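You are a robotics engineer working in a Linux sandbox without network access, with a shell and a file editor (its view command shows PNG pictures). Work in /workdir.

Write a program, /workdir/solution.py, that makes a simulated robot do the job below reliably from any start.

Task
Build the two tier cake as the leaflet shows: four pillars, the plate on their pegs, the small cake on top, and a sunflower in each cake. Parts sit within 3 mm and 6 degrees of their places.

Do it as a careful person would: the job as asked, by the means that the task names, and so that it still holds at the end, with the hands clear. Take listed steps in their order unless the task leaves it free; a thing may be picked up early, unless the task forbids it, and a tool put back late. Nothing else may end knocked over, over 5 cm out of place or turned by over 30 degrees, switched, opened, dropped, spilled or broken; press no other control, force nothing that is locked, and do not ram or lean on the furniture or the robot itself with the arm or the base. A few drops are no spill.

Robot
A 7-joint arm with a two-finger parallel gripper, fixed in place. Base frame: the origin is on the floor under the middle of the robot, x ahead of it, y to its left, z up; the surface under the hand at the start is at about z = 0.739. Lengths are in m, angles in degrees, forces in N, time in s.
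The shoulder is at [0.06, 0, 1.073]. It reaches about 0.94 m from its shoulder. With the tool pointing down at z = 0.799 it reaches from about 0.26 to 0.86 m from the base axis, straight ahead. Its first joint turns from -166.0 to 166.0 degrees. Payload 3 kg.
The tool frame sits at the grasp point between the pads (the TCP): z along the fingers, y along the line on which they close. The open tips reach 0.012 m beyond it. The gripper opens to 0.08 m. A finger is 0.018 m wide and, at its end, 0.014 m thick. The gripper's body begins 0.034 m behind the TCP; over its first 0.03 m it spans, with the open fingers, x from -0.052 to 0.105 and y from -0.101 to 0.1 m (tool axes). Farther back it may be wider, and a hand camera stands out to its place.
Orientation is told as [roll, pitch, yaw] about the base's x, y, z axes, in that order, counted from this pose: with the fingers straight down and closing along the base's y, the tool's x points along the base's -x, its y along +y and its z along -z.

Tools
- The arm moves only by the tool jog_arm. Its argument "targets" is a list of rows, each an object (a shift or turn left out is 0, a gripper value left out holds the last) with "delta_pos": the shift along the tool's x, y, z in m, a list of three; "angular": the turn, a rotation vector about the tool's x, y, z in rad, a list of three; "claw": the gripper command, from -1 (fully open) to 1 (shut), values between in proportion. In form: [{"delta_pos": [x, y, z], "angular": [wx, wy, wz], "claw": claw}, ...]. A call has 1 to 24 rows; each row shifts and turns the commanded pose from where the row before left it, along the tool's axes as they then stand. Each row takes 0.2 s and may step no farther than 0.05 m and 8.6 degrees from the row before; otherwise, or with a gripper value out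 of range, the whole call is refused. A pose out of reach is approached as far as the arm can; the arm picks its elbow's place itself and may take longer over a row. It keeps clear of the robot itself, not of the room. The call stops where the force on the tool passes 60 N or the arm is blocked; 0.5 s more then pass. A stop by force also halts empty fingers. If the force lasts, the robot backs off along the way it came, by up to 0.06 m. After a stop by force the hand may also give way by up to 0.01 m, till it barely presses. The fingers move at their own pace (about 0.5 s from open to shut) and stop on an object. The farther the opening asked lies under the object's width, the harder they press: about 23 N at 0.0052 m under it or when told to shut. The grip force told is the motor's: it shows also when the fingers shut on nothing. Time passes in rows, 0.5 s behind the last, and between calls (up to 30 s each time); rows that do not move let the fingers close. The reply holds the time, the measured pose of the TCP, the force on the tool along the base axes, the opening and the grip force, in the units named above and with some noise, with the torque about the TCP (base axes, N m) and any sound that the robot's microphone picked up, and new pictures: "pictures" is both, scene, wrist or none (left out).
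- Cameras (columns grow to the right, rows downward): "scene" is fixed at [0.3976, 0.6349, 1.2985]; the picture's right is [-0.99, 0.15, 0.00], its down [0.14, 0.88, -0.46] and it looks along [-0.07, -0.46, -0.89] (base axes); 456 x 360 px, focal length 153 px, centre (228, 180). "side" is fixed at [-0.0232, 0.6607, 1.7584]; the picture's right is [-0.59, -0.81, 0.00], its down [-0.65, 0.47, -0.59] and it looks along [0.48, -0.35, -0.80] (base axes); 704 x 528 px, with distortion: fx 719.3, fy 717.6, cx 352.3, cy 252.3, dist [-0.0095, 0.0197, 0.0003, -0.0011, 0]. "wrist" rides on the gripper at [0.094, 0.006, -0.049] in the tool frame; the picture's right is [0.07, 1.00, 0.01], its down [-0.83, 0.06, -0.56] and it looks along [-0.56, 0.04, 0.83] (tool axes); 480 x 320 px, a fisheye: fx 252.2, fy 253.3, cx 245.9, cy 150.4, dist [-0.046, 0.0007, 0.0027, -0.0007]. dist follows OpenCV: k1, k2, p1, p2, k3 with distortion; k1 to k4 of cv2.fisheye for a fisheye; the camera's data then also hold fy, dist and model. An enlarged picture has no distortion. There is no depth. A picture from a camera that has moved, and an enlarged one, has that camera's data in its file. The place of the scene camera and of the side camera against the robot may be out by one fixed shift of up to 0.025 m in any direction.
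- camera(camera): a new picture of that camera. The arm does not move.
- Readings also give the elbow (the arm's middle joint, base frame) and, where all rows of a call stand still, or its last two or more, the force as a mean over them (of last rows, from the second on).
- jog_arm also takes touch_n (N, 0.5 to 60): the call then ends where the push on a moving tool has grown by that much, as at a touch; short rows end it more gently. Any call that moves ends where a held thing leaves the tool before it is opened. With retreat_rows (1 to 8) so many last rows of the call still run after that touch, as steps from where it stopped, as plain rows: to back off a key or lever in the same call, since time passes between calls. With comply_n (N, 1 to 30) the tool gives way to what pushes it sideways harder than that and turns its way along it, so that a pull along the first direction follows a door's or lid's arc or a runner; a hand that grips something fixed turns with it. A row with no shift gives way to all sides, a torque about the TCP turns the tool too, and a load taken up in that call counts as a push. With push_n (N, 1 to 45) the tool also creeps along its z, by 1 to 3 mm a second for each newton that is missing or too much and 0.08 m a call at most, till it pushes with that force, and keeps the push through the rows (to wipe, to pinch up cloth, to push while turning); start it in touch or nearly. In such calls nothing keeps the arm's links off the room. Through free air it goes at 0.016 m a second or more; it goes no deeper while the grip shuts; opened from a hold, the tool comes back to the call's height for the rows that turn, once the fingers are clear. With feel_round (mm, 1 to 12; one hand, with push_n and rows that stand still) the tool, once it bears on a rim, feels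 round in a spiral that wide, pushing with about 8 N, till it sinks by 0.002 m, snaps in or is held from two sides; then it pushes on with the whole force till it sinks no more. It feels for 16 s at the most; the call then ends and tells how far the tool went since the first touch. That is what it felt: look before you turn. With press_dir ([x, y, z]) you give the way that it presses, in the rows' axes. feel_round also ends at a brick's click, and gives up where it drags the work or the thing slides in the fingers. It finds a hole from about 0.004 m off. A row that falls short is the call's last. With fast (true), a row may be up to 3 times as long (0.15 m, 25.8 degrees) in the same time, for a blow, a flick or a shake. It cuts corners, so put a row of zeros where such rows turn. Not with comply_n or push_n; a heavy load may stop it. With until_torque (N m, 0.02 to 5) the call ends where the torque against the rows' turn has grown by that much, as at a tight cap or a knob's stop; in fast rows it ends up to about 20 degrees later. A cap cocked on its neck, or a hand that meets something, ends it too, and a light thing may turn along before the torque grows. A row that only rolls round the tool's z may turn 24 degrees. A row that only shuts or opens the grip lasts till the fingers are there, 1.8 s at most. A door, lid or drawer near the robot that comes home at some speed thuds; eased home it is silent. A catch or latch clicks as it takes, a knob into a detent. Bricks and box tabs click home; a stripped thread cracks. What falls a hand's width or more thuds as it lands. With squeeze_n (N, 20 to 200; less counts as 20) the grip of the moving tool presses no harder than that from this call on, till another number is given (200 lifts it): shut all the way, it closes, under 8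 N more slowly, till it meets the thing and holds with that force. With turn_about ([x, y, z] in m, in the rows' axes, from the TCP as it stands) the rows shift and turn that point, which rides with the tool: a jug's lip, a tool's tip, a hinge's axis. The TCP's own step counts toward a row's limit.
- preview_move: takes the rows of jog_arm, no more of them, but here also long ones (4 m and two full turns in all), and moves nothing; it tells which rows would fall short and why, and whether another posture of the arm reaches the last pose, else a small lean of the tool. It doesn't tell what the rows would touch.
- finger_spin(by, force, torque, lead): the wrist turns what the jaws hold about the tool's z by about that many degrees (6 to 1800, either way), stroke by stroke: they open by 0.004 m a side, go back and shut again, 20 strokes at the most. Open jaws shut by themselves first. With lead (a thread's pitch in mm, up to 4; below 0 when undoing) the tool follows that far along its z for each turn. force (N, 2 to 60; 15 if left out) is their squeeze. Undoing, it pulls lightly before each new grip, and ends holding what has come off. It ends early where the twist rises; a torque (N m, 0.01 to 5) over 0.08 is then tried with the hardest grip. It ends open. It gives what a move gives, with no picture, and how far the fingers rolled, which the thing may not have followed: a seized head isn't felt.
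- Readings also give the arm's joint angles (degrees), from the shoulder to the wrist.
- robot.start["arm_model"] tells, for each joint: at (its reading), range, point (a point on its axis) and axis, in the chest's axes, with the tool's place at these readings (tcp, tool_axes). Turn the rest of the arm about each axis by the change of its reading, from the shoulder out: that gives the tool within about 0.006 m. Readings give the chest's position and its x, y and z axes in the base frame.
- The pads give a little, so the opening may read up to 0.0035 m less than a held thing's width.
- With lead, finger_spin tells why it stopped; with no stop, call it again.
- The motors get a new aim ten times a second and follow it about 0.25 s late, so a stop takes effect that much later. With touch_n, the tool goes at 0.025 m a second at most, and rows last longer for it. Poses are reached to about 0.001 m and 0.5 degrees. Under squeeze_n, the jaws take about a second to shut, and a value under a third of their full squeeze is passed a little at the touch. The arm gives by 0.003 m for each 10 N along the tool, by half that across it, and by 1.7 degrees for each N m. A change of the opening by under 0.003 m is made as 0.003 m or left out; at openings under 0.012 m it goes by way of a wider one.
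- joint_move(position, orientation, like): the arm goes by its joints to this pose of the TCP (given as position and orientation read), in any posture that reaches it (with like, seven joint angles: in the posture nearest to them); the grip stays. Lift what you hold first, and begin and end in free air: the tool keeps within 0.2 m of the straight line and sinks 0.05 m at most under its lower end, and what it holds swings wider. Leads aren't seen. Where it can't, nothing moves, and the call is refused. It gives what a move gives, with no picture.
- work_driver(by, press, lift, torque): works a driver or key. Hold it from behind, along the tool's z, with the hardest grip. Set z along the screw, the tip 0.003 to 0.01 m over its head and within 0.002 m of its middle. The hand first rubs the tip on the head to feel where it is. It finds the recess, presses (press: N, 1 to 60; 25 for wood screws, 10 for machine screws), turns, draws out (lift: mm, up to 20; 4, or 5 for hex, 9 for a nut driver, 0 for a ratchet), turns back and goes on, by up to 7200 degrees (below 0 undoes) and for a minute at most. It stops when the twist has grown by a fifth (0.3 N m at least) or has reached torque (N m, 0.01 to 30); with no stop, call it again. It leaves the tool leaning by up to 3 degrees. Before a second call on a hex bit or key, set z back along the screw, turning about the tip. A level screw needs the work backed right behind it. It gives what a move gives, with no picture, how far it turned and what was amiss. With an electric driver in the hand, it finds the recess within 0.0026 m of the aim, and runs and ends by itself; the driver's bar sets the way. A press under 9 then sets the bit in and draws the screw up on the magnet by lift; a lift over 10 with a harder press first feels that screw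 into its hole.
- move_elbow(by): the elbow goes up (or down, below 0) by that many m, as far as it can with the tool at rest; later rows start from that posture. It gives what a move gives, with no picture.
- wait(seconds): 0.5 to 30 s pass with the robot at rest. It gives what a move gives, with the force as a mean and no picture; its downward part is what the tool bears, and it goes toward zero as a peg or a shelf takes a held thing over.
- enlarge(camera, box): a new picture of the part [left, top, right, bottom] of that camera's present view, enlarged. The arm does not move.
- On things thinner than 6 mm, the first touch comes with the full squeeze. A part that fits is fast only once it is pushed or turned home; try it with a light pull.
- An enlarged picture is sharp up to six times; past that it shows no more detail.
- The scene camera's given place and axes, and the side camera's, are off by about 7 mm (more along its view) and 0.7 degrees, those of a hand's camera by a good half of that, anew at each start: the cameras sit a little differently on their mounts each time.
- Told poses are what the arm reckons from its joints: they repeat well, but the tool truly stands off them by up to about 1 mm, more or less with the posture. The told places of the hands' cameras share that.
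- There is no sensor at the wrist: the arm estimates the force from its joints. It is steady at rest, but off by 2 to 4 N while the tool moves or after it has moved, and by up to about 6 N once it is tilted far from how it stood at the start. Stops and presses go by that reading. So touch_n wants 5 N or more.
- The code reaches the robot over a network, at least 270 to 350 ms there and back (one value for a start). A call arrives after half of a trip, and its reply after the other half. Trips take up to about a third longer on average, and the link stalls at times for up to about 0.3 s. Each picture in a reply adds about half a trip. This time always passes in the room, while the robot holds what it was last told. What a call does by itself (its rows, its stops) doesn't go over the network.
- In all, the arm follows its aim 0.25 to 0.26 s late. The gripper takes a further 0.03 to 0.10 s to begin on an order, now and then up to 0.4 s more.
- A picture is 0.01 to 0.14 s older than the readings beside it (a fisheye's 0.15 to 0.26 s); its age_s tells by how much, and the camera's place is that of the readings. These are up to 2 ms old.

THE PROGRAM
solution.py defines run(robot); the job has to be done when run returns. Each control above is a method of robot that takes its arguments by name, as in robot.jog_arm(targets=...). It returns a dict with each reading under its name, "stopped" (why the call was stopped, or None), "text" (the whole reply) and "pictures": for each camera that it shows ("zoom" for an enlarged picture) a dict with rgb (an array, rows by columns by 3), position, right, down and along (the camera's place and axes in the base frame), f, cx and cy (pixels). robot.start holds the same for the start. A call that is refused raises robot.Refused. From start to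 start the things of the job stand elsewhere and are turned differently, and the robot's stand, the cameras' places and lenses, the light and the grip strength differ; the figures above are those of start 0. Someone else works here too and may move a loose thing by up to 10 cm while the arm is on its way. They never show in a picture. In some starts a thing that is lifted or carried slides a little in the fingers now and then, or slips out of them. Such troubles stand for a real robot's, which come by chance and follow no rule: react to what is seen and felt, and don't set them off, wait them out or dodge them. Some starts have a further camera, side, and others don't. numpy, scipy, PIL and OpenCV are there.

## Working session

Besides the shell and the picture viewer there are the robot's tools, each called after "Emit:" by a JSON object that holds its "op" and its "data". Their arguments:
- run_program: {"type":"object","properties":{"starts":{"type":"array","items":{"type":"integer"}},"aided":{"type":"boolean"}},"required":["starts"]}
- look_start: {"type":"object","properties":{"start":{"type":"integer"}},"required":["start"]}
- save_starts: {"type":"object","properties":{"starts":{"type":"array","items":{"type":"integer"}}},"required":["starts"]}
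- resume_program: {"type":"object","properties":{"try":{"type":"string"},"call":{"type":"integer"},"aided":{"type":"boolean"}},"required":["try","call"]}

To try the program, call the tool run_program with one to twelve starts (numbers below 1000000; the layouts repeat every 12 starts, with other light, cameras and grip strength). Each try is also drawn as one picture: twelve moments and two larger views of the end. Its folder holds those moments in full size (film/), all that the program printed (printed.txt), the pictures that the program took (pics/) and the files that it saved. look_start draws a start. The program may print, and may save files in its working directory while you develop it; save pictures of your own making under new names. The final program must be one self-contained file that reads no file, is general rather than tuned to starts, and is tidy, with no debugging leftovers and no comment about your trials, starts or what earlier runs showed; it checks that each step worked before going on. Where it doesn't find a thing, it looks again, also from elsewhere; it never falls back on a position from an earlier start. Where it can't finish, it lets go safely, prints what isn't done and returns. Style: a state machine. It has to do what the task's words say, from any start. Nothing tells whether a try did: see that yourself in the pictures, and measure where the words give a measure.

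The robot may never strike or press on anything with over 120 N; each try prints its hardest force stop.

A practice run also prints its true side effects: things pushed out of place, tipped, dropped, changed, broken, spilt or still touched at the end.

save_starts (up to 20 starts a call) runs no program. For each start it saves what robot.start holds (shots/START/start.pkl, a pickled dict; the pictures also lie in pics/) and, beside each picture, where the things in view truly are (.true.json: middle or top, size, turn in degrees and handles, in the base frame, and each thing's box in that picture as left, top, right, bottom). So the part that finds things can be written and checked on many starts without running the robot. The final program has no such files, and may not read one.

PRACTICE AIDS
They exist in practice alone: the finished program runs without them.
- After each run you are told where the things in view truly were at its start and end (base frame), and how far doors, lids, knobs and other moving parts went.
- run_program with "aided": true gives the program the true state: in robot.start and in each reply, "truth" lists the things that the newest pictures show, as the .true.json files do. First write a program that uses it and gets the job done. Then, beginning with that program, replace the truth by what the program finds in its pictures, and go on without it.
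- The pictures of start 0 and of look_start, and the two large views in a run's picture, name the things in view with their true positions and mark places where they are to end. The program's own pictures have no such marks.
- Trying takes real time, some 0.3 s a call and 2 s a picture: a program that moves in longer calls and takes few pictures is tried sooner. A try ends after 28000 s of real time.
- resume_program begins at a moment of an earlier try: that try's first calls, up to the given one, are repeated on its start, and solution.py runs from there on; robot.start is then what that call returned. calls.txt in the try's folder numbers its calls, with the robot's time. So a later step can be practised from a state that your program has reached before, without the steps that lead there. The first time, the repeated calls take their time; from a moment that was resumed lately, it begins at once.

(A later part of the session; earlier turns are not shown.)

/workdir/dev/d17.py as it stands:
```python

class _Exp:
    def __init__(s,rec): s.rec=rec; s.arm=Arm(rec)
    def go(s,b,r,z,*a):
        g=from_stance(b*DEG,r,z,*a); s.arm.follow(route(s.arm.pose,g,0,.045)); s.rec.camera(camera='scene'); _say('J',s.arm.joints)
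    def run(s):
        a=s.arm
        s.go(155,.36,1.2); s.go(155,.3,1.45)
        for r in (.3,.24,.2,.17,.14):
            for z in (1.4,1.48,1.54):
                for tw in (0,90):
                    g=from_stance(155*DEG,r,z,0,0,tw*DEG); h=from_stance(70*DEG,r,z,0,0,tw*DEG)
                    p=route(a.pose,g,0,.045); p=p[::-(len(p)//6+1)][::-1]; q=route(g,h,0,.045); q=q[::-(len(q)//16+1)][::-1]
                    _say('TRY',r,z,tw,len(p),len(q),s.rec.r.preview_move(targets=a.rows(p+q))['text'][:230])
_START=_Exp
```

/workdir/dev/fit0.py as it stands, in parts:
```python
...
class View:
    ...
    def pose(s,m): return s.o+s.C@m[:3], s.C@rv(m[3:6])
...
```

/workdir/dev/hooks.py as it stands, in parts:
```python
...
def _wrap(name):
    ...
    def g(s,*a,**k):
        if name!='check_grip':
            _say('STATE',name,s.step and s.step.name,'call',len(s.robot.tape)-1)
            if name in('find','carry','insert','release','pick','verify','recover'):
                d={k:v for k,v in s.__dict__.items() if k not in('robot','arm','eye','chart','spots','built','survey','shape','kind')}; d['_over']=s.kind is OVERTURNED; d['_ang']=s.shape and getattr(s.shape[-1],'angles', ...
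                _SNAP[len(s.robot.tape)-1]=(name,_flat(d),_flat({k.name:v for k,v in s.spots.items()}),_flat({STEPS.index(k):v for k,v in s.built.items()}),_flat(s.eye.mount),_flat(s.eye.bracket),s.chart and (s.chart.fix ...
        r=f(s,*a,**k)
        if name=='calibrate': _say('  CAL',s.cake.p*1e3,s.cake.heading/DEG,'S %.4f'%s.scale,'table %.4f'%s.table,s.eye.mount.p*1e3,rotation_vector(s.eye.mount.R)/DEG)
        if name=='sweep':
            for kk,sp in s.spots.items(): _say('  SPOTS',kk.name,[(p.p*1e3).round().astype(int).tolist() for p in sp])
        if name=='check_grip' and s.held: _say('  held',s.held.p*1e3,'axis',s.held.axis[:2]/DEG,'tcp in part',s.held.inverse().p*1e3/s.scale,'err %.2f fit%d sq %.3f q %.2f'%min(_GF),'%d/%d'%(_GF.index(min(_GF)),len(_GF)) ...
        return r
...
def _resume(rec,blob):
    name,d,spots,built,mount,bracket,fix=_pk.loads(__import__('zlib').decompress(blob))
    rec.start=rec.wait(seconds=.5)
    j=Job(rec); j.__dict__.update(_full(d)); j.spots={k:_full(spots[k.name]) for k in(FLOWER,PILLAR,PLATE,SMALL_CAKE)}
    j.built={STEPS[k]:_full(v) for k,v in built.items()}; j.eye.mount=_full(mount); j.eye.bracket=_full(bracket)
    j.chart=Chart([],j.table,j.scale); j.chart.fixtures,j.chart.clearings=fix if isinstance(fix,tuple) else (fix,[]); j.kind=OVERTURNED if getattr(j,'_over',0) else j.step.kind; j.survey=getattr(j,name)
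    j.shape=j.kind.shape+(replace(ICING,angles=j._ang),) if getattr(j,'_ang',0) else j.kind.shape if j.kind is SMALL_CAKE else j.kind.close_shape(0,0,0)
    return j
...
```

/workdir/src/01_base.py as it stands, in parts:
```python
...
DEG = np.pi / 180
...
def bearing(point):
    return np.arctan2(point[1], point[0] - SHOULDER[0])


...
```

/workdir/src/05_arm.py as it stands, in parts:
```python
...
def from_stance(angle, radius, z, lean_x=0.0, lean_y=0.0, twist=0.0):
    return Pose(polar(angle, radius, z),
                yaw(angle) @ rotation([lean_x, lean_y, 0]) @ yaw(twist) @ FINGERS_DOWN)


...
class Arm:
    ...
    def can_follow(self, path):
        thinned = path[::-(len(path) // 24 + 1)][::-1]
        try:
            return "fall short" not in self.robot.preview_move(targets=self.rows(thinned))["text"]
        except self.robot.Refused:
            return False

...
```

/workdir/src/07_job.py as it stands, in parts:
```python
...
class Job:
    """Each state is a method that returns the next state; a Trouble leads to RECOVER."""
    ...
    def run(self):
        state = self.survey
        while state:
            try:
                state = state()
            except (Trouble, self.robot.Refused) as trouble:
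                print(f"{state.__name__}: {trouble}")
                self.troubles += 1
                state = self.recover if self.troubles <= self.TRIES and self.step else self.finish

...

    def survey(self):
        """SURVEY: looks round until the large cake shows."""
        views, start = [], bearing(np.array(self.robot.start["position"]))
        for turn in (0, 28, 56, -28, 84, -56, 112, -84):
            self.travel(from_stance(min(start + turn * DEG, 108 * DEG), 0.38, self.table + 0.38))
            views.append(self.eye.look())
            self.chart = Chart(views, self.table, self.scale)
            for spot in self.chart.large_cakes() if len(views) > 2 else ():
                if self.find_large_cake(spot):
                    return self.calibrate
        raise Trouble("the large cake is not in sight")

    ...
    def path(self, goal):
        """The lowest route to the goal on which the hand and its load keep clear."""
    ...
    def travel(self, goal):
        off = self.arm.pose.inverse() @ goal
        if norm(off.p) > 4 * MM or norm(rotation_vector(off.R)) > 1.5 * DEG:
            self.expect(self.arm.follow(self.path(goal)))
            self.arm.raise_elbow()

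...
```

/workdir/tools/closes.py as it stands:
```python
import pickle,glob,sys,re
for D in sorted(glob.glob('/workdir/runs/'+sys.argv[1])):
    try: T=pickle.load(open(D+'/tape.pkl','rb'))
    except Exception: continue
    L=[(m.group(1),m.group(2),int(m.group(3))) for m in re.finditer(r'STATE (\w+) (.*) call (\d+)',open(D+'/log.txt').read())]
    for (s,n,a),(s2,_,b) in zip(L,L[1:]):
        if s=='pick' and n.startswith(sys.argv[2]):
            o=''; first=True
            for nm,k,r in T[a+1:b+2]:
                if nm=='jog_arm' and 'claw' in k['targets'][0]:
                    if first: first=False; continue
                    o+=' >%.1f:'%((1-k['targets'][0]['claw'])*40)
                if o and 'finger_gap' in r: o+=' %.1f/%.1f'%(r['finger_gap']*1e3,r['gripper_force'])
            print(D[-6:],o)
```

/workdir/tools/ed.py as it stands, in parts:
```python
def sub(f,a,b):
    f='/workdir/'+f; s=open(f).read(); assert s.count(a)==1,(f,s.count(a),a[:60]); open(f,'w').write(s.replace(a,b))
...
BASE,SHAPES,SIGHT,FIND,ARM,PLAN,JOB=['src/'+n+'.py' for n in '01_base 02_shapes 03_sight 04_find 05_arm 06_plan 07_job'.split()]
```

```bash
cd /workdir && grep -v ' true ' runs/$(ls runs | tail -1)/log.txt | sed -E 's/would fall short: row ([0-9]+)[0-9, ]* ([0-9]+) \(/short \1..\2 (/' | cut -c1-200
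```

```text
   6.3  #1 jog_ 22  [-0.2666, 0.1516, 1.2005] [0.0, -0.2, 155.1] F [-2.7, 1.9, 1.4] gap 0.08 0.0   j62,44
   6.3 J [62.9, -78.9, 44.4, 127.8, 49.8, 115.8, -54.2]
   8.4  #3 jog_ 9  [-0.2472, 0.1431, 1.2901] [0.1, 0.0, 154.9] F [-0.8, 1.6, 1.0] gap 0.08 0.1  ["out of reach, approached as far as the arm can: row 4 (row 4: the arm would meet the robot's body; sho
   8.4 J [60.7, -70.9, 37.2, 115.3, 42.7, 122.8, -53.8]
   8.4 TRY 0.3 1.4 0 3 14 short 1..17 (row 1: the arm would meet the robot's body; short by 0.039 m and 0.0 degrees; another posture of the arm reaches the last pose)
   8.4 TRY 0.3 1.4 90 5 14 short 2..19 (row 2: the arm would meet the robot's body; short by 0.023 m and 17.0 degrees; another posture of the arm reaches the last pose)
   8.4 TRY 0.3 1.48 0 4 14 short 1..18 (row 1: the arm would meet the robot's body; short by 0.038 m and 0.0 degrees; another posture of the arm reaches the last pose)
   8.4 TRY 0.3 1.48 90 5 14 short 2..19 (row 2: the arm would meet the robot's body; short by 0.037 m and 17.0 degrees; another posture of the arm reaches the last pose)
   8.4 TRY 0.3 1.54 0 5 14 short 1..19 (row 1: the arm would meet the robot's body; short by 0.012 m and 0.0 degrees; another posture of the arm reaches the last pose)
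   8.4 TRY 0.3 1.54 90 5 14 short 2..19 (row 2: the arm would meet the robot's body; short by 0.049 m and 17.0 degrees; another posture of the arm reaches the last pose)
   8.4 TRY 0.24 1.4 0 4 14 short 1..18 (row 1: the arm would meet the robot's body; short by 0.012 m and 0.0 degrees; another posture of the arm reaches the last pose)
   8.4 TRY 0.24 1.4 90 5 14 short 1..19 (row 1: the arm would meet the robot's body; short by 0.011 m and 6.0 degrees; another posture of the arm reaches the last pose)
   8.4 TRY 0.24 1.48 0 4 14 short 1..18 (row 1: the arm would meet the robot's body; short by 0.043 m and 0.0 degrees; another posture of the arm reaches the last pose)
   8.4 TRY 0.24 1.48 90 5 14 short 1..19 (row 1: the arm would meet the robot's body; short by 0.015 m and 6.0 degrees; another posture of the arm reaches the last pose)
   8.4 TRY 0.24 1.54 0 5 14 short 1..19 (row 1: the arm would meet the robot's body; short by 0.015 m and 0.0 degrees; another posture of the arm reaches the last pose)
   8.4 TRY 0.24 1.54 90 5 14 short 1..19 (row 1: the arm would meet the robot's body; short by 0.02 m and 7.0 degrees; another posture of the arm reaches the last pose)
   8.4 TRY 0.2 1.4 0 4 14 short 1..18 (row 1: the arm would meet the robot's body; short by 0.015 m and 0.0 degrees; another posture of the arm reaches the last pose)
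   8.4 TRY 0.2 1.4 90 5 14 short 1..19 (row 1: the arm would meet the robot's body; short by 0.015 m and 8.0 degrees; another posture of the arm reaches the last pose)
   8.4 TRY 0.2 1.48 0 5 14 short 1..19 (row 1: the arm would meet the robot's body; short by 0.013 m and 0.0 degrees; another posture of the arm reaches the last pose)
   8.4 TRY 0.2 1.48 90 5 14 short 1..19 (row 1: the arm would meet the robot's body; short by 0.021 m and 8.0 degrees; another posture of the arm reaches the last pose)
   8.4 TRY 0.2 1.54 0 5 14 short 1..19 (row 1: the arm would meet the robot's body; short by 0.041 m and 0.0 degrees; another posture of the arm reaches the last pose)
   8.4 TRY 0.2 1.54 90 5 14 short 1..19 (row 1: the arm would meet the robot's body; short by 0.025 m and 8.0 degrees; another posture of the arm reaches the last pose)
   8.4 TRY 0.17 1.4 0 4 14 short 1..18 (row 1: the arm would meet the robot's body; short by 0.04 m and 0.0 degrees; another posture of the arm reaches the last pose)
   8.4 TRY 0.17 1.4 90 5 14 short 1..19 (row 1: the arm would meet the robot's body; short by 0.018 m and 8.0 degrees; another posture of the arm reaches the last pose)
   8.4 TRY 0.17 1.48 0 5 14 short 1..19 (row 1: the arm would meet the robot's body; short by 0.014 m and 0.0 degrees; another posture of the arm reaches the last pose)
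   8.4 TRY 0.17 1.48 90 5 14 short 1..19 (row 1: the arm would meet the robot's body; short by 0.022 m and 8.0 degrees; another posture of the arm reaches the last pose)
   8.4 TRY 0.17 1.54 0 5 14 short 1..19 (row 1: the arm would meet the robot's body; short by 0.043 m and 0.0 degrees; another posture of the arm reaches the last pose)
   8.4 TRY 0.17 1.54 90 5 14 short 1..19 (row 1: the arm would meet the robot's body; short by 0.026 m and 8.0 degrees; another posture of the arm reaches the last pose)
   8.4 TRY 0.14 1.4 0 5 14 short 1..19 (row 1: the arm would meet the robot's body; short by 0.013 m and 0.0 degrees; another posture of the arm reaches the last pose)
   8.4 TRY 0.14 1.4 90 5 14 short 1..19 (row 1: the arm would meet the robot's body; short by 0.021 m and 8.0 degrees; another posture of the arm reaches the last pose)
   8.4 TRY 0.14 1.48 0 5 14 short 1..19 (row 1: the arm would meet the robot's body; short by 0.039 m and 0.0 degrees; another posture of the arm reaches the last pose)
   8.4 TRY 0.14 1.48 90 5 14 short 1..19 (row 1: the arm would meet the robot's body; short by 0.025 m and 8.0 degrees; another posture of the arm reaches the last pose)
   8.4 TRY 0.14 1.54 0 6 14 short 1..20 (row 1: the arm would meet the robot's body; short by 0.013 m and 0.0 degrees; another posture of the arm reaches the last pose)
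   8.4 TRY 0.14 1.54 90 5 14 short 1..19 (row 1: the arm would meet the robot's body; short by 0.029 m and 8.0 degrees; another posture of the arm reaches the last pose)
```

```bash
cd /workdir && python - <<'P'
s=open('dev/d17.py').read()
s=s.replace("s.go(155,.36,1.2); s.go(155,.3,1.45)","s.go(178,.42,1.2); s.go(178,.3,1.4)").replace("155*DEG","178*DEG").replace("(.3,.24,.2,.17,.14)","(.2,.16,.12,.08)").replace("(1.4,1.48,1.54)","(1.35,1.45,1.54)").replace("(0,90)","(0,)")
open('dev/d17.py','w').write(s)
P
./mk dev/d17.py
```

```text
(no output)
```

Emit:
{"op": "run_program", "data": {"starts": [97], "aided": true}}

```text
start 97: the program ran to its end; ended at 15 s after 17 calls; force stops 0; side effects: none; picture: runs/054_start97/film.png
truly, at the start (base frame, m): large lemon ring cake middle [0.258, 0.486, 0.792], turned -120.0 degrees; white cake pillar middle [0.016, 0.559, 0.799], turned 161.0 degrees; white cake pillar middle [0.043, 0.603, 0.799], turned -120.0 degrees; white cake pillar middle [0.071, 0.647, 0.799], turned 130.0 degrees; white cake pillar middle [0.098, 0.691, 0.799], turned 61.0 degrees; sunflower pick middle [-0.081, 0.785, 0.771], turned 35.0 degrees; white separator plate middle [0.593, 0.377, 0.764], turned -36.0 degrees; red velvet top tier middle [0.416, 0.163, 0.801], turned 147.0 degrees; sunflower pick middle [0.218, 0.854, 0.771], turned 47.0 degrees
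truly, at the end (base frame, m): large lemon ring cake middle [0.258, 0.486, 0.792], turned -120.0 degrees; white cake pillar middle [0.016, 0.559, 0.799], turned 161.0 degrees; white cake pillar middle [0.043, 0.603, 0.799], turned -120.0 degrees; white cake pillar middle [0.071, 0.647, 0.799], turned 130.0 degrees; white cake pillar middle [0.098, 0.691, 0.799], turned 61.0 degrees; sunflower pick middle [-0.081, 0.785, 0.771], turned 35.0 degrees; white separator plate middle [0.593, 0.377, 0.764], turned -36.0 degrees; red velvet top tier middle [0.416, 0.163, 0.801], turned 147.0 degrees; sunflower pick middle [0.218, 0.854, 0.771], turned 47.0 degrees
```

```bash
cd /workdir && grep -v ' true ' runs/$(ls runs | tail -1)/log.txt | sed -E 's/would fall short: row ([0-9]+)[0-9, ]* ([0-9]+) \(/short \1..\2 (/' | cut -c1-160
```

```text
   6.1  #1 jog_ 24  [-0.3597, 0.0142, 1.1991] [-0.2, 0.0, 177.8] F [-1.0, 1.7, 1.4] gap 0.08 0.0   j106,49
   7.1  #2 jog_ 1  [-0.36, 0.0147, 1.1991] [-0.2, 0.0, 177.7] F [-1.8, 2.2, 1.7] gap 0.08 0.1   j106,49
   7.1 J [106.7, -47.7, 49.6, 123.2, 34.2, 91.8, -31.4]
  10.3  #4 jog_ 9  [-0.2401, 0.0118, 1.4003] [0.2, 0.0, 178.2] F [-2.7, 0.2, 1.8] gap 0.08 0.0   j110,28
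  10.3 J [110.7, -46.2, 28.6, 98.9, 24.1, 121.3, -33.8]
  10.3 TRY 0.2 1.35 0 3 8 short 5..11 (row 5: the arm would meet the robot's body; short by 0.049 m and 14.0 degrees; another posture of the arm reaches the las
  10.3 TRY 0.2 1.45 0 3 8 short 2..11 (row 2: the arm would meet the robot's body; short by 0.006 m and 0.0 degrees; another posture of the arm reaches the last
  10.3 TRY 0.2 1.54 0 4 8 short 3..12 (row 3: the arm would meet the robot's body; short by 0.019 m and 0.0 degrees; another posture of the arm reaches the last
  10.3 TRY 0.16 1.35 0 4 8 short 6..12 (row 6: the arm would meet the robot's body; short by 0.042 m and 15.0 degrees; another posture of the arm reaches the la
  10.3 TRY 0.16 1.45 0 4 8 short 3..12 (row 3: the arm would meet the robot's body; short by 0.041 m and 0.0 degrees; another posture of the arm reaches the las
  10.3 TRY 0.16 1.54 0 4 8 short 2..12 (row 2: the arm would meet the robot's body; short by 0.005 m and 0.0 degrees; another posture of the arm reaches the las
  10.3 TRY 0.12 1.35 0 4 8 every row is in reach
  10.3 TRY 0.12 1.45 0 4 8 short 2..12 (row 2: the arm would meet the robot's body; short by 0.012 m and 0.0 degrees; another posture of the arm reaches the las
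  10.3 TRY 0.12 1.54 0 5 8 short 3..13 (row 3: the arm would meet the robot's body; short by 0.049 m and 0.0 degrees; another posture of the arm reaches the las
  10.3 TRY 0.08 1.35 0 5 8 every row is in reach
  10.3 TRY 0.08 1.45 0 5 8 short 3..13 (row 3: the arm would meet the robot's body; short by 0.04 m and 0.0 degrees; another posture of the arm reaches the last
  10.3 TRY 0.08 1.54 0 5 8 short 3..13 (row 3: the arm would meet the robot's body; short by 0.077 m and 0.0 degrees; another posture of the arm reaches the las
```

```bash
cd /workdir && cat tools/ed.py && python - <<'P'
exec(open('tools/ed.py').read())
sub(JOB,"        state = self.survey\n","        state = self.unhook\n")
sub(JOB,'''    def survey(self):
        """SURVEY: looks round until the large cake shows."""
        views, start = [], bearing(np.array(self.robot.start["position"]))
''','''    def unhook(self):
        """UNHOOK: an arm that stands behind the robot's own mast comes round over its shoulder."""
        if bearing(self.arm.pose.p) > 90 * DEG and not self.arm.can_follow(self.path(from_stance(1, 0.45, 1.12))):
            for angle, radius, z in ((178, 0.42, 1.2), (178, 0.1, 1.33), (60, 0.1, 1.33), (60, 0.38, 1.2)):
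                self.travel(from_stance(angle * DEG, radius, z))
        return self.survey

    def survey(self):
        """SURVEY: looks round until the large cake shows."""
        views, start = [], min(bearing(np.array(self.robot.start["position"])), 52 * DEG)
''')
P
sed -i "s/j.survey=getattr(j,name)/j.unhook=getattr(j,name)/; s/'built','survey',/'built','unhook',/" dev/hooks.py
cat > dev/d18.py <<'P'

_v=Job.calibrate
def _cal(s):
    raise StopIteration
_cal.__name__='calibrate'; Job.calibrate=_cal
P
./mk dev/d18.py
```

```text
def sub(f,a,b):
    f='/workdir/'+f; s=open(f).read(); assert s.count(a)==1,(f,s.count(a),a[:60]); open(f,'w').write(s.replace(a,b))
def between(f,a,z,b):
    f='/workdir/'+f; s=open(f).read(); assert s.count(a)==1,(f,s.count(a),a[:60]); i=s.index(a); j=s.index(z,i+len(a)) if z else len(s); open(f,'w').write(s[:i]+b+s[j:])
BASE,SHAPES,SIGHT,FIND,ARM,PLAN,JOB=['src/'+n+'.py' for n in '01_base 02_shapes 03_sight 04_find 05_arm 06_plan 07_job'.split()]
```

Emit:
{"op": "run_program", "data": {"starts": [97,85,16], "aided": true}}

```text
start 97: the program ran to its end; ended at 42 s after 21 calls; force stops 0; side effects: none; picture: runs/055_start97/film.png
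truly, at the start (base frame, m): large lemon ring cake middle [0.258, 0.486, 0.792], turned -120.0 degrees; white cake pillar middle [0.016, 0.559, 0.799], turned 161.0 degrees; white cake pillar middle [0.043, 0.603, 0.799], turned -120.0 degrees; white cake pillar middle [0.071, 0.647, 0.799], turned 130.0 degrees; white cake pillar middle [0.098, 0.691, 0.799], turned 61.0 degrees; sunflower pick middle [-0.081, 0.785, 0.771], turned 35.0 degrees; white separator plate middle [0.593, 0.377, 0.764], turned -36.0 degrees; red velvet top tier middle [0.416, 0.163, 0.801], turned 147.0 degrees; sunflower pick middle [0.218, 0.854, 0.771], turned 47.0 degrees
truly, at the end (base frame, m): large lemon ring cake middle [0.258, 0.486, 0.792], turned -120.0 degrees; white cake pillar middle [0.016, 0.559, 0.799], turned 161.0 degrees; white cake pillar middle [0.043, 0.603, 0.799], turned -120.0 degrees; white cake pillar middle [0.071, 0.647, 0.799], turned 130.0 degrees; white cake pillar middle [0.098, 0.691, 0.799], turned 61.0 degrees; sunflower pick middle [-0.081, 0.785, 0.771], turned 35.0 degrees; white separator plate middle [0.593, 0.377, 0.764], turned -36.0 degrees; red velvet top tier middle [0.416, 0.163, 0.801], turned 147.0 degrees; sunflower pick middle [0.218, 0.854, 0.771], turned 47.0 degrees; pillar block middle [0.057, 0.625, 0.764], turned -32.0 degrees; flower block middle [0.022, 0.752, 0.764], turned -30.0 degrees

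start 85: the program ran to its end; ended at 22 s after 15 calls; force stops 0; side effects: none; picture: runs/055_start85/film.png
truly, at the start (base frame, m): large lemon ring cake middle [0.258, 0.486, 0.792], turned -120.0 degrees; white cake pillar middle [0.016, 0.559, 0.799], turned 161.0 degrees; white cake pillar middle [0.043, 0.603, 0.799], turned -120.0 degrees; white cake pillar middle [0.071, 0.647, 0.799], turned 130.0 degrees; white cake pillar middle [0.098, 0.691, 0.799], turned 61.0 degrees; sunflower pick middle [-0.081, 0.785, 0.771], turned 35.0 degrees; white separator plate middle [0.593, 0.377, 0.764], turned -36.0 degrees; red velvet top tier middle [0.416, 0.163, 0.801], turned 147.0 degrees; sunflower pick middle [0.218, 0.854, 0.771], turned 47.0 degrees; pillar block middle [0.057, 0.625, 0.764], turned -32.0 degrees; flower block middle [0.022, 0.752, 0.764], turned -30.0 degrees
truly, at the end (base frame, m): large lemon ring cake middle [0.258, 0.486, 0.792], turned -120.0 degrees; white cake pillar middle [0.016, 0.559, 0.799], turned 161.0 degrees; white cake pillar middle [0.043, 0.603, 0.799], turned -120.0 degrees; white cake pillar middle [0.071, 0.647, 0.799], turned 130.0 degrees; white cake pillar middle [0.098, 0.691, 0.799], turned 61.0 degrees; sunflower pick middle [-0.081, 0.785, 0.771], turned 35.0 degrees; white separator plate middle [0.593, 0.377, 0.764], turned -36.0 degrees; red velvet top tier middle [0.416, 0.163, 0.801], turned 147.0 degrees; sunflower pick middle [0.218, 0.854, 0.771], turned 47.0 degrees; pillar block middle [0.057, 0.625, 0.764], turned -32.0 degrees; flower block middle [0.022, 0.752, 0.764], turned -30.0 degrees

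start 16: the program ran to its end; ended at 21 s after 14 calls; force stops 0; side effects: none; picture: runs/055_start16/film.png
truly, at the start (base frame, m): large lemon ring cake middle [0.342, 0.462, 0.779], turned -9.0 degrees; white cake pillar middle [0.063, 0.554, 0.786], turned -100.0 degrees; white cake pillar middle [0.102, 0.587, 0.786], turned -93.0 degrees; white cake pillar middle [0.142, 0.62, 0.786], turned -42.0 degrees; white cake pillar middle [0.181, 0.653, 0.786], turned 56.0 degrees; sunflower pick middle [-0.078, 0.668, 0.757], turned 119.0 degrees; white separator plate middle [0.629, 0.292, 0.75], turned -54.0 degrees; red velvet top tier middle [0.505, 0.143, 0.788], turned -23.0 degrees; sunflower pick middle [0.095, 0.822, 0.757], turned 95.0 degrees; pillar block middle [0.122, 0.603, 0.751], turned -50.0 degrees
truly, at the end (base frame, m): large lemon ring cake middle [0.342, 0.462, 0.779], turned -9.0 degrees; white cake pillar middle [0.063, 0.554, 0.786], turned -100.0 degrees; white cake pillar middle [0.102, 0.587, 0.786], turned -93.0 degrees; white cake pillar middle [0.142, 0.62, 0.786], turned -42.0 degrees; white cake pillar middle [0.181, 0.653, 0.786], turned 56.0 degrees; sunflower pick middle [-0.078, 0.668, 0.757], turned 119.0 degrees; white separator plate middle [0.629, 0.292, 0.75], turned -54.0 degrees; red velvet top tier middle [0.505, 0.143, 0.788], turned -23.0 degrees; sunflower pick middle [0.095, 0.822, 0.757], turned 95.0 degrees; pillar block middle [0.122, 0.603, 0.751], turned -50.0 degrees; flower block middle [0.101, 0.717, 0.76], turned 130.0 degrees
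```

```bash
cd /workdir && for r in $(ls runs | tail -3); do echo $r; grep -v ' true \|wait' runs/$r/log.txt | sed -E 's/would fall short: row ([0-9]+)[0-9, ]* ([0-9]+) \(/short \1..\2 (/' | cut -c1-190; done
```

```text
055_start16
   0.0 STATE unhook sunflower in the large cake call 1
   0.0 STATE survey sunflower in the large cake call 2
   4.3  #3 jog_ 14  [0.2935, 0.2997, 1.1191] [0.1, 0.0, 52.1] F [1.1, -0.9, -0.6] gap 0.0799 0.0   j65,-11
   8.6  #6 jog_ 8  [0.1262, 0.3743, 1.1191] [-0.2, 0.1, 79.9] F [-1.6, -1.3, 0.5] gap 0.0799 0.0   j79,0
  12.9  #9 jog_ 8  [-0.0572, 0.3613, 1.1183] [0.0, 0.0, 108.3] F [0.0, -0.8, 1.4] gap 0.0799 0.1   j94,11
  18.7  #12 jog_ 15  [0.3438, 0.4894, 1.0491] [0.0, -0.1, 59.9] F [0.8, 0.1, -1.8] gap 0.0799 0.0   j66,-6
  20.0   fit1 find_large_cake q 0.40 p [337.91 466.65 834.3 ] tilt [-0.  0.] hd -0.0 11.6:0.40/50 moved [13.91 10.65 -0.  ]
  20.0   fit2 locate_cake q 0.89 p [341.37 471.85 811.78] tilt [0.01 0.  ] hd 35.3 11.6:0.91/49 10.1:0.78/110 5:0.91/144 moved [  6.36   9.54 -43.4 ]
055_start85
   0.0 STATE unhook sunflower in the large cake call 1
   0.0 STATE survey sunflower in the large cake call 2
   4.8  #3 jog_ 16  [0.2939, 0.2996, 1.1189] [0.1, -0.1, 52.2] F [1.0, -0.2, -0.4] gap 0.0802 0.1   j34,15
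   9.0  #6 jog_ 8  [0.1257, 0.3743, 1.1183] [-0.2, 0.0, 79.7] F [1.4, -0.7, -0.5] gap 0.0802 0.1   j49,26
  10.6  #7 join 0  [0.1254, 0.374, 1.1177] [-0.2, 0.0, 79.6] F [0.0, -0.7, 1.1] gap 0.0802 0.0   j71,7
  15.2  #10 jog_ 8  [-0.0573, 0.3616, 1.1196] [0.0, 0.0, 108.1] F [1.6, -0.5, -0.4] gap 0.0802 0.0   j93,12
  20.6  #13 jog_ 13  [0.267, 0.5226, 1.048] [0.0, 0.1, 68.5] F [-0.3, -0.2, 0.2] gap 0.0802 0.2   j68,0
  21.9   fit1 find_large_cake q 0.91 p [256.4  487.22 834.3 ] tilt [-0. -0.] hd 0.0 11.6:0.91/50 moved [4.4  1.22 0.  ]
  21.9   fit2 locate_cake q 0.87 p [256.39 487.31 833.18] tilt [-0.    0.01] hd 14.9 11.6:0.87/50 10.1:0.75/108 5:0.91/144 moved [  1.52   4.58 -22.28]
055_start97
   0.0 STATE unhook sunflower in the large cake call 1
   0.0   preview short 5..13 (row 5: the arm would meet the robot's body; short by 0.033 m and 4.0 degrees; another posture of the arm reaches the last pose)
   6.9  #3 jog_ 24  [-0.3596, 0.034, 1.1995] [-0.2, 0.2, 169.7] F [-2.5, 0.9, 1.4] gap 0.08 0.0   j99,51
   8.4  #4 jog_ 3  [-0.3602, 0.0151, 1.1994] [-0.2, 0.2, 177.8] F [-0.5, 0.4, 3.3] gap 0.08 0.1   j103,50
  10.5  #5 join 0  [-0.3599, 0.0154, 1.1992] [-0.1, 0.4, 178.0] F [-0.9, -1.6, 3.2] gap 0.08 0.0   j139,30
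  14.1  #6 jog_ 14  [-0.0402, 0.0017, 1.3295] [-0.1, 0.0, 177.9] F [-3.7, 0.1, 2.3] gap 0.08 0.2   j140,6
  18.8  #7 jog_ 19  [0.1101, 0.086, 1.3293] [0.4, 0.1, 60.0] F [-3.2, 0.6, 1.5] gap 0.08 0.1   j88,-5
  21.6  #8 jog_ 10  [0.2508, 0.329, 1.2] [0.1, 0.1, 60.1] F [-2.4, 1.1, 2.7] gap 0.08 0.0   j96,-27
  23.5  #9 join 0  [0.2509, 0.3291, 1.2001] [0.1, 0.1, 60.2] F [-3.1, 0.1, 3.4] gap 0.08 0.0   j67,-5
  23.5 STATE survey sunflower in the large cake call 9
  25.5  #10 jog_ 6  [0.2936, 0.2993, 1.119] [0.1, 0.0, 51.8] F [-2.1, 0.8, 2.7] gap 0.08 0.0   j62,-8
  29.9  #13 jog_ 8  [0.1259, 0.3733, 1.1186] [-0.3, 0.2, 80.1] F [-1.8, -0.7, 2.8] gap 0.08 0.0   j76,2
  34.3  #16 jog_ 8  [-0.0573, 0.3612, 1.1193] [0.1, -0.1, 108.0] F [-0.3, 0.7, 2.2] gap 0.08 0.0   j93,12
  39.9  #19 jog_ 13  [0.2699, 0.5301, 1.0495] [0.1, 0.0, 68.6] F [-1.5, -0.7, 2.2] gap 0.08 0.1   j68,0
  41.2   fit1 find_large_cake q 0.43 p [253.91 488.69 834.3 ] tilt [-0.  0.] hd -0.0 11.6:0.43/51 moved [-1.09 -3.31  0.  ]
  41.2   fit2 locate_cake q 0.90 p [253.42 486.97 842.99] tilt [0. 0.] hd 14.9 11.6:0.91/51 10.1:0.74/108 5:0.96/144 moved [  0.45   1.68 -12.62]
```

```bash
cd /workdir && python tools/closes.py '050_*' small | cut -c1-260; python tools/closes.py '040_*' small | cut -c1-260; grep EXP runs/039_*/log.txt | grep sq20 | cut -c1-140
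```

```text
tart88  >47.3: 48.7/8.1 48.2/6.4 48.2/6.2 48.2/5.9 48.2/5.6
tart89  >48.1: 48.3/5.0 47.5/2.0 47.1/1.4 47.1/1.0 >42.4: 43.3/10.1 38.0/22.8 42.6/0.2 42.9/2.1 38.8/27.1 38.4/25.1 42.2/0.0 42.2/0.1
tart89  >48.1: 42.9/19.7 >48.1: 47.9/0.7 47.9/0.2 >41.6: 42.2/7.8 41.8/3.0 42.2/2.9 41.8/2.7 41.8/2.5 >37.4: 38.8/12.0 38.0/7.7 38.0/5.3 38.4/6.5 38.4/6.4
tart89  >48.1: 47.9/0.3 47.9/0.6 >42.0: 42.9/10.9 42.2/1.2 42.6/1.8 42.6/1.6 >36.9: 38.8/16.6 38.4/14.5 38.0/12.7 38.0/12.4 38.0/11.4 37.6/11.5
tart89  >48.1: 48.6/0.3 48.6/0.0 >41.4: 41.4/1.5 41.8/3.2 41.8/3.2 >37.8: 39.1/12.4 42.2/20.0 42.2/20.9 42.9/23.3 42.9/22.9
tart89  >59.0: 58.5/0.2
tart89  >59.0: 58.5/0.4
tart89  >48.1: 47.9/0.1 47.9/0.2 >41.6: 45.2/17.1 45.2/17.0 44.8/18.9 44.8/17.8
tart89  >59.0: 58.5/0.4
tart90  >48.4: 48.8/0.2 48.6/3.3 >44.9: 45.9/6.2 45.6/4.7 45.5/4.6 >41.7: 43.3/9.9 43.2/9.1 42.9/8.7 42.9/8.2
tart91  >50.7: 51.8/5.3 51.2/2.8 51.2/2.7 >46.6: 48.4/9.9 48.0/5.9 48.0/6.3 48.0/6.0 48.0/6.2
tart92  >47.6: 48.3/4.8 44.5/21.4 47.9/2.5 47.9/2.5 >43.3: 44.8/11.9 44.5/11.6 44.5/11.3 44.8/11.6 44.8/11.8
tart93  >47.1: 49.1/6.9 47.6/1.8 47.4/1.6 >41.9: 42.7/7.4 43.2/3.9 43.3/4.1 >38.7: 40.6/12.3 40.8/7.8 41.0/7.9 41.0/8.1
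tart94  >49.2: 50.2/6.2 49.1/2.8 48.9/2.9 >45.3: 46.2/7.4 46.2/4.5 >42.1: 44.0/12.3 43.7/9.6 43.7/9.2 43.7/9.4
tart95  >50.4: 51.7/8.6 51.3/3.8 51.5/3.9 >47.2: 49.3/11.5 48.6/8.2 48.6/8.1 48.6/7.5 48.6/7.6
tart96  >50.3: 51.3/4.5 50.5/2.4 50.5/2.5 >46.0: 47.9/8.8 47.5/6.8 47.1/6.8 47.1/7.1 47.1/7.1 47.1/6.3
tart98  >49.7: 50.5/4.9 50.3/4.4 >46.5: 48.5/10.4 48.5/7.6 48.5/7.6 48.5/8.0
tart99  >49.1: 49.8/13.8 49.5/2.1 >44.4: 47.9/15.3 47.2/16.6 46.9/15.8 46.9/15.3 46.9/15.4 46.9/15.0
tart73  >47.5: 47.9/3.9 47.6/3.4 >44.1: 45.1/7.8 44.8/7.8 44.8/7.2 44.4/3.4 44.4/4.5 44.4/4.4
tart74  >49.7: 50.3/2.0 50.3/2.7 >45.6: 47.5/7.6 46.5/5.0 46.5/5.8 47.0/3.5 47.0/4.1
tart78  >48.4: 48.4/5.9 47.9/3.2 47.9/3.4 >44.9: 45.1/6.9 45.1/7.2 45.1/6.8 45.1/6.6
tart80  >47.6: 47.5/1.4 47.5/2.5 >43.3: 44.0/5.1 44.0/5.0 >40.1: 41.3/7.6 41.3/7.8 41.0/5.5 41.0/5.2
tart81  >47.1: 46.6/3.5 46.4/3.0 >43.3: 43.7/6.1 43.5/5.1 >40.1: 41.5/10.9 41.3/8.7 41.1/8.1 41.1/8.5
tart83  >50.4: 51.5/5.5 51.2/3.6 >47.2: 48.8/9.0 48.8/7.4 47.2/0.0 47.2/0.1 47.2/0.0 47.2/0.0
tart83  >50.4: 50.5/5.2 50.5/3.9 >47.2: 48.2/8.2 48.2/8.8 48.2/7.8 48.2/8.2
tart84  >50.3: 47.6/18.6 50.7/2.0 51.0/2.5 >46.0: 47.6/11.2 47.6/7.2 47.6/7.2 47.6/7.7
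tart85  >47.5: 47.9/2.9 47.9/2.7 >43.4: 44.5/9.4 44.1/6.8 44.1/6.5 44.1/7.2 44.1/7.5
tart86  >49.5: 50.5/5.8 50.5/2.6 >45.3: 47.0/8.2 47.0/7.7 47.0/8.2 47.0/8.0
tart87  >49.1: 50.2/4.9 49.6/3.8 49.6/3.8 >45.9: 47.1/10.3 46.8/10.2 46.8/9.6 46.8/8.9 46.8/9.0
runs/039_start61/log.txt:  28.1 EXP sq20 1.4/12 0.1/4 0.1/4 0.1/4 0.1/4 0.1/4 0.1/4 0.1/4
runs/039_start61/log.txt:  61.8 EXP sq20 3.2/14 0.3/7 0.1/5 0.1/6 -0.1/5 -0.1/5 0.1/5 -0.1/4
runs/039_start61/log.txt:  95.5 EXP sq20 3.4/12 0.5/6 0.5/7 0.1/5 0.1/5 0.1/4 0.1/4 0.1/5
runs/039_start61/log.txt: 129.1 EXP sq20 2.6/14 0.1/5 0.3/5 0.1/5 0.1/5 0.1/4 0.1/4 -0.1/5
runs/039_start61/log.txt: 163.4 EXP sq20 0.8/7 0.3/4 0.1/4 0.3/4 0.3/4 0.3/4 0.1/4 0.3/3
runs/039_start61/log.txt: 196.7 EXP sq20 2.5/14 0.1/4 0.3/4 0.5/6 0.3/4 0.1/4 0.1/4 0.3/5
runs/039_start61/log.txt: 229.9 EXP sq20 4.1/13 0.3/6 0.1/5 -0.1/4 -0.1/4 -0.1/5 -0.1/4 -0.1/5
runs/039_start61/log.txt: 265.5 EXP sq20 -0.1/0 -0.1/0 -0.1/0 -0.1/0 -0.1/0 -0.1/0 -0.1/0 -0.1/0
runs/039_start61/log.txt: 299.1 EXP sq20 -1.1/1 -1.1/0 -1.1/0 -1.1/0 -1.1/0 -1.1/0 -1.1/0 -1.1/0
runs/039_start78/log.txt:  26.6 EXP sq20 1.4/13 0.6/9 0.6/8 0.6/8 0.6/8 0.6/8 0.6/8 0.6/8
runs/039_start78/log.txt:  60.0 EXP sq20 2.0/15 0.3/8 0.3/8 0.3/8 0.3/8 0.3/8 0.3/8 0.3/8
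runs/039_start78/log.txt:  93.4 EXP sq20 1.1/13 0.6/10 0.6/10 0.6/9 0.6/10 0.6/9 0.6/9 0.6/9
runs/039_start78/log.txt: 126.7 EXP sq20 2.5/15 0.6/8 0.6/8 0.6/9 0.6/9 0.6/9 0.6/9 0.6/9
runs/039_start78/log.txt: 159.8 EXP sq20 1.1/11 -0.0/6 -0.0/5 -0.0/5 -0.0/6 -0.0/6 -0.0/5 -0.0/5
runs/039_start78/log.txt: 192.6 EXP sq20 0.3/6 -0.0/5 -0.0/5 -0.0/5 -0.0/5 -0.0/4 -0.0/5 -0.0/5
runs/039_start78/log.txt: 225.9 EXP sq20 0.3/6 -0.0/4 -0.0/4 -0.0/4 -0.0/4 -0.0/4 -0.0/4 -0.0/4
runs/039_start78/log.txt: 258.9 EXP sq20 0.3/6 -0.0/4 -0.0/4 -0.0/4 -0.0/4 -0.0/4 -0.0/4 -0.0/4
runs/039_start78/log.txt: 291.9 EXP sq20 -0.0/5 -0.0/4 -0.0/4 -0.0/4 -0.0/4 -0.0/4 -0.0/4 -0.0/4
```

```bash
cd /workdir && python tools/closes.py '050_*' sunflower | cut -c1-200; python tools/closes.py '040_*' sunflower | cut -c1-200 | grep '>.*>'
```

```text
tart88  >28.1: 28.8/6.7 28.8/6.3 28.8/6.0 28.8/6.7
tart88  >28.1: 29.1/6.4 29.1/5.7 29.1/5.6 29.1/5.4
tart89  >28.6: 29.3/0.0 29.3/0.0 >25.4: 25.1/0.0 25.1/0.0 >22.2: 22.0/0.1 22.0/0.0 22.0/0.0 22.0/0.1 >45.9: 46.0/0.1
tart89  >3.9: 6.5/36.1 6.5/35.8 6.5/36.2
tart89  >28.6: 24.7/25.1 >28.6: 29.3/3.8 29.3/4.3 29.3/4.2 29.3/3.6
tart90  >28.8: 24.6/25.8 >28.8: 29.3/3.8 29.4/4.9 29.4/5.1 29.3/4.3
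tart90  >28.8: 29.0/4.9 28.9/4.5 28.9/4.9 28.9/4.5 28.9/4.5
tart91  >30.4: 31.3/5.4 31.0/4.5 31.0/4.7 31.0/4.7 31.0/4.7
tart91  >30.4: 31.3/6.0 31.3/3.9 31.3/3.7 31.3/4.1
tart92  >28.3: 27.7/1.3 28.9/0.4 28.9/1.3 >25.1: 25.8/7.7 25.8/8.2 25.8/7.4 25.8/7.2
tart92  >28.3: 24.7/21.8 >28.3: 28.5/2.8 28.9/3.0 28.9/3.3 28.9/3.2 28.9/3.8
tart92  >28.3: 28.1/0.1 28.9/2.8 28.9/2.8 28.9/2.7 28.9/3.2
tart93  >27.9: 28.2/4.7 28.2/3.9 28.2/4.0 28.2/4.1
tart93  >27.9: 28.6/5.0 28.2/4.5 28.2/4.3 28.2/4.3 28.2/3.6
tart94  >29.4: 30.2/7.0 29.7/1.5 30.8/5.5 30.8/5.3 30.8/6.0 30.8/4.9
tart94  >29.4: 30.5/7.2 30.2/6.3 30.2/6.7 30.2/6.8
tart95  >30.2: 31.1/5.0 31.1/4.9 31.3/5.2 31.3/5.4
tart95  >47.5: 47.3/0.1
tart95  >30.2: 31.1/4.8 31.1/5.4 31.1/5.4 31.1/5.1
tart96  >30.1: 30.8/3.1 30.8/3.0 30.8/2.8 30.8/3.1
tart96  >30.1: 30.4/2.6 30.8/2.4 31.2/3.1 31.2/2.9 31.2/2.7 31.2/3.6
tart97 
tart97 
tart97 
tart97 
tart97 
tart97 
tart97 
tart98  >29.7: 30.4/4.9 30.4/4.9 30.4/4.2 30.4/4.7
tart98  >29.7: 30.3/4.7 30.3/4.4 30.3/3.8 30.3/4.2
tart98  >29.7: 30.4/4.6 30.6/4.7 30.6/5.2 30.6/5.0
tart99  >29.3: 29.4/7.4 29.4/7.3 29.4/7.0 29.4/8.1 29.4/6.5
tart99  >29.3: 29.7/9.2 29.4/8.9 29.4/7.7 29.4/8.4 29.4/8.4
tart74  >29.7: 30.0/3.0 30.0/1.6 >26.5: 27.8/6.1 27.8/5.8 27.8/6.1 27.8/6.0
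tart84  >30.1: 29.9/0.0 29.9/0.0 >26.9: 26.8/0.2 26.8/0.0 >23.7: 23.9/0.0 23.9/0.0 23.9/0.0 23.9/0.0 >47.4: 47.8/0.1
```

```bash
cd /workdir && tools/lg 050_start89 'STATE insert small' 'STATE sweep' | grep -v 'fit[0-9]* check' | cut -c1-190 | head -50
```

```text
1129.4 STATE insert small cake on the plate call 623
1133.4 #624 5 [0.5469 0.1962 0.9604] [-9.1 11.5 23.4] F [0.5 0.3 -1.0] gap 0.0384 5.9
1133.4 true red velvet top tier [0.562 0.164 0.96] yaw 5.0 tilt 9 [0.918 1.002] |0.0384 5.5
1134.8 held [ -1.52 -32.05 26.21] axis [11.16 -9.46] tcp in part [32.41 16.54 20.51] err 0.42 fit271 sq 0.197 q 0.62 0/12
1139.0 #627 5 t9 [0.5461 0.1967 0.9559] [-9.9 11.3 23.8] F [1.0 0.0 -0.4] gap 0.0388 11.5 TOUCH r5
1139.0 true red velvet top tier [0.561 0.165 0.958] yaw 5.0 tilt 9 [0.915 1.001]
1140.8 #628 4 [0.5477 0.195 0.9519] [-10.1 11.1 23.8] F [4.5 -0.8 6.0] gap 0.0388 11.5
1140.8 true white separator plate [0.558 0.163 0.91] yaw -172.0 tilt 0 [0.891 0.928]
1140.8 true red velvet top tier [0.562 0.163 0.955] yaw 4.0 tilt 10 [0.91 1.0]
1143.0 #629 4 [0.5454 0.1965 0.9478] [-9.3 11.2 24.1] F [0.9 -0.2 -1.3] gap 0.0445 20.0
1143.0 true white separator plate [0.558 0.161 0.91] yaw -172.0 tilt 0 [0.892 0.929]
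1143.0 true red velvet top tier [0.56 0.164 0.951] yaw 3.0 tilt 12 [0.903 0.999]
1144.7 #630 4 [0.5459 0.1958 0.951] [-9.8 11.4 24.1] F [0.4 1.0 -1.9] gap 0.0448 20.5
1144.7 true red velvet top tier [0.561 0.164 0.954] yaw 3.0 tilt 13 [0.905 1.003]
1146.3 #631 4 [0.546 0.1959 0.9505] [-9.8 11.4 24.1] F [-0.1 0.5 -2.2] gap 0.0448 20.4
1147.8 #632 3 t7 [0.5468 0.1958 0.9487] [-9.5 10.9 24.1] F [0.2 1.1 -1.8] gap 0.0448 20.5
1147.8 true red velvet top tier [0.562 0.163 0.952] yaw 3.0 tilt 12 [0.904 1.0] |0.0448 20.6
1149.2 held [ 0.12 -35.93 22.38] axis [9.73 0.83] tcp in part [32.57 15.58 22.74] err 0.43 fit285 sq 0.061 q 0.68 2/12
1149.2 STATE release small cake on the plate call 634
1152.8 #635 3 {'squeeze_n': 20} [0.5467 0.1962 0.9485] [-9.2 10.9 24.2] F [-0.1 3.2 -0.9] gap 0.0585 0.0
1152.8 true white cake pillar [0.598 0.209 0.85] yaw 163.0 tilt 3 [0.8 0.899]
1152.8 true white cake pillar [0.51 0.197 0.849] yaw 119.0 tilt 3 [0.8 0.899]
1152.8 true white cake pillar [0.61 0.121 0.849] yaw -56.0 tilt 3 [0.8 0.899]
1152.8 true white cake pillar [0.523 0.109 0.849] yaw -49.0 tilt 3 [0.8 0.899]
1152.8 true white separator plate [0.561 0.156 0.912] yaw -172.0 tilt 1 [0.891 0.932]
1152.8 true red velvet top tier [0.565 0.158 0.952] yaw 4.0 tilt 12 [0.905 1.0] |0.0585 0.0
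1156.8 #637 9 [0.5479 0.2093 1.016] [-9.3 10.9 24.2] F [-0.1 0.6 -1.9] gap 0.0585 0.1
1156.8 true white separator plate [0.56 0.16 0.91] yaw -172.0 tilt 0 [0.891 0.929]
1156.8 true red velvet top tier [0.566 0.171 1.02] yaw 4.0 tilt 12 [0.973 1.068]
1156.8 STATE verify small cake on the plate call 637
1158.6 #638 5 [0.5382 0.2181 1.0729] [0.1 0.2 24.0] F [0.4 0.0 -2.1] gap 0.0589 0.0
1158.6 true red velvet top tier [0.555 0.179 1.07] yaw 3.0 tilt 3 [1.038 1.102] |0.0589 0.1
1162.8 #641 6 [0.5741 0.1041 1.0728] [-0.2 -0.2 11.7] F [-0.5 0.5 -2.6] gap 0.0589 0.1
1162.8 true red velvet top tier [0.583 0.062 1.07] yaw -9.0 tilt 3 [1.038 1.103] |0.0589 0.0
1164.2 fit295 verify q 0.06 p [555.45 162.9 896.98] tilt [0.08 0.07] hd 82.9 72.7:0.05/263 57.3:0.07/171 moved [-3.23 0.87 0.08]
1164.2 dented q 0.06 p [555.45 162.9 896.98] tilt [0.08 0.07] hd 82.9 72.7:0.05/263 57.3:0.07/171
1164.2 fit314 locate_cake q 0.59 p [558.94 160.75 832.42] tilt [-0.01 0.01] hd 52.9 78.4:0.61/456 4.25:0.60/272 3.9:0.39/66 moved [ 0.26 -1.27 0. ]
1164.2 PRINT verify: the small cake does not sit in its place
1164.2 STATE recover small cake on the plate call 643
1167.5 #644 3 {'squeeze_n': 20} [0.5741 0.1043 1.0728] [-0.2 -0.2 11.8] F [-0.5 0.4 -2.6] gap 0.0589 0.0 |0.0589 0.0
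1168.9 STATE sweep small cake on the plate call 645
```

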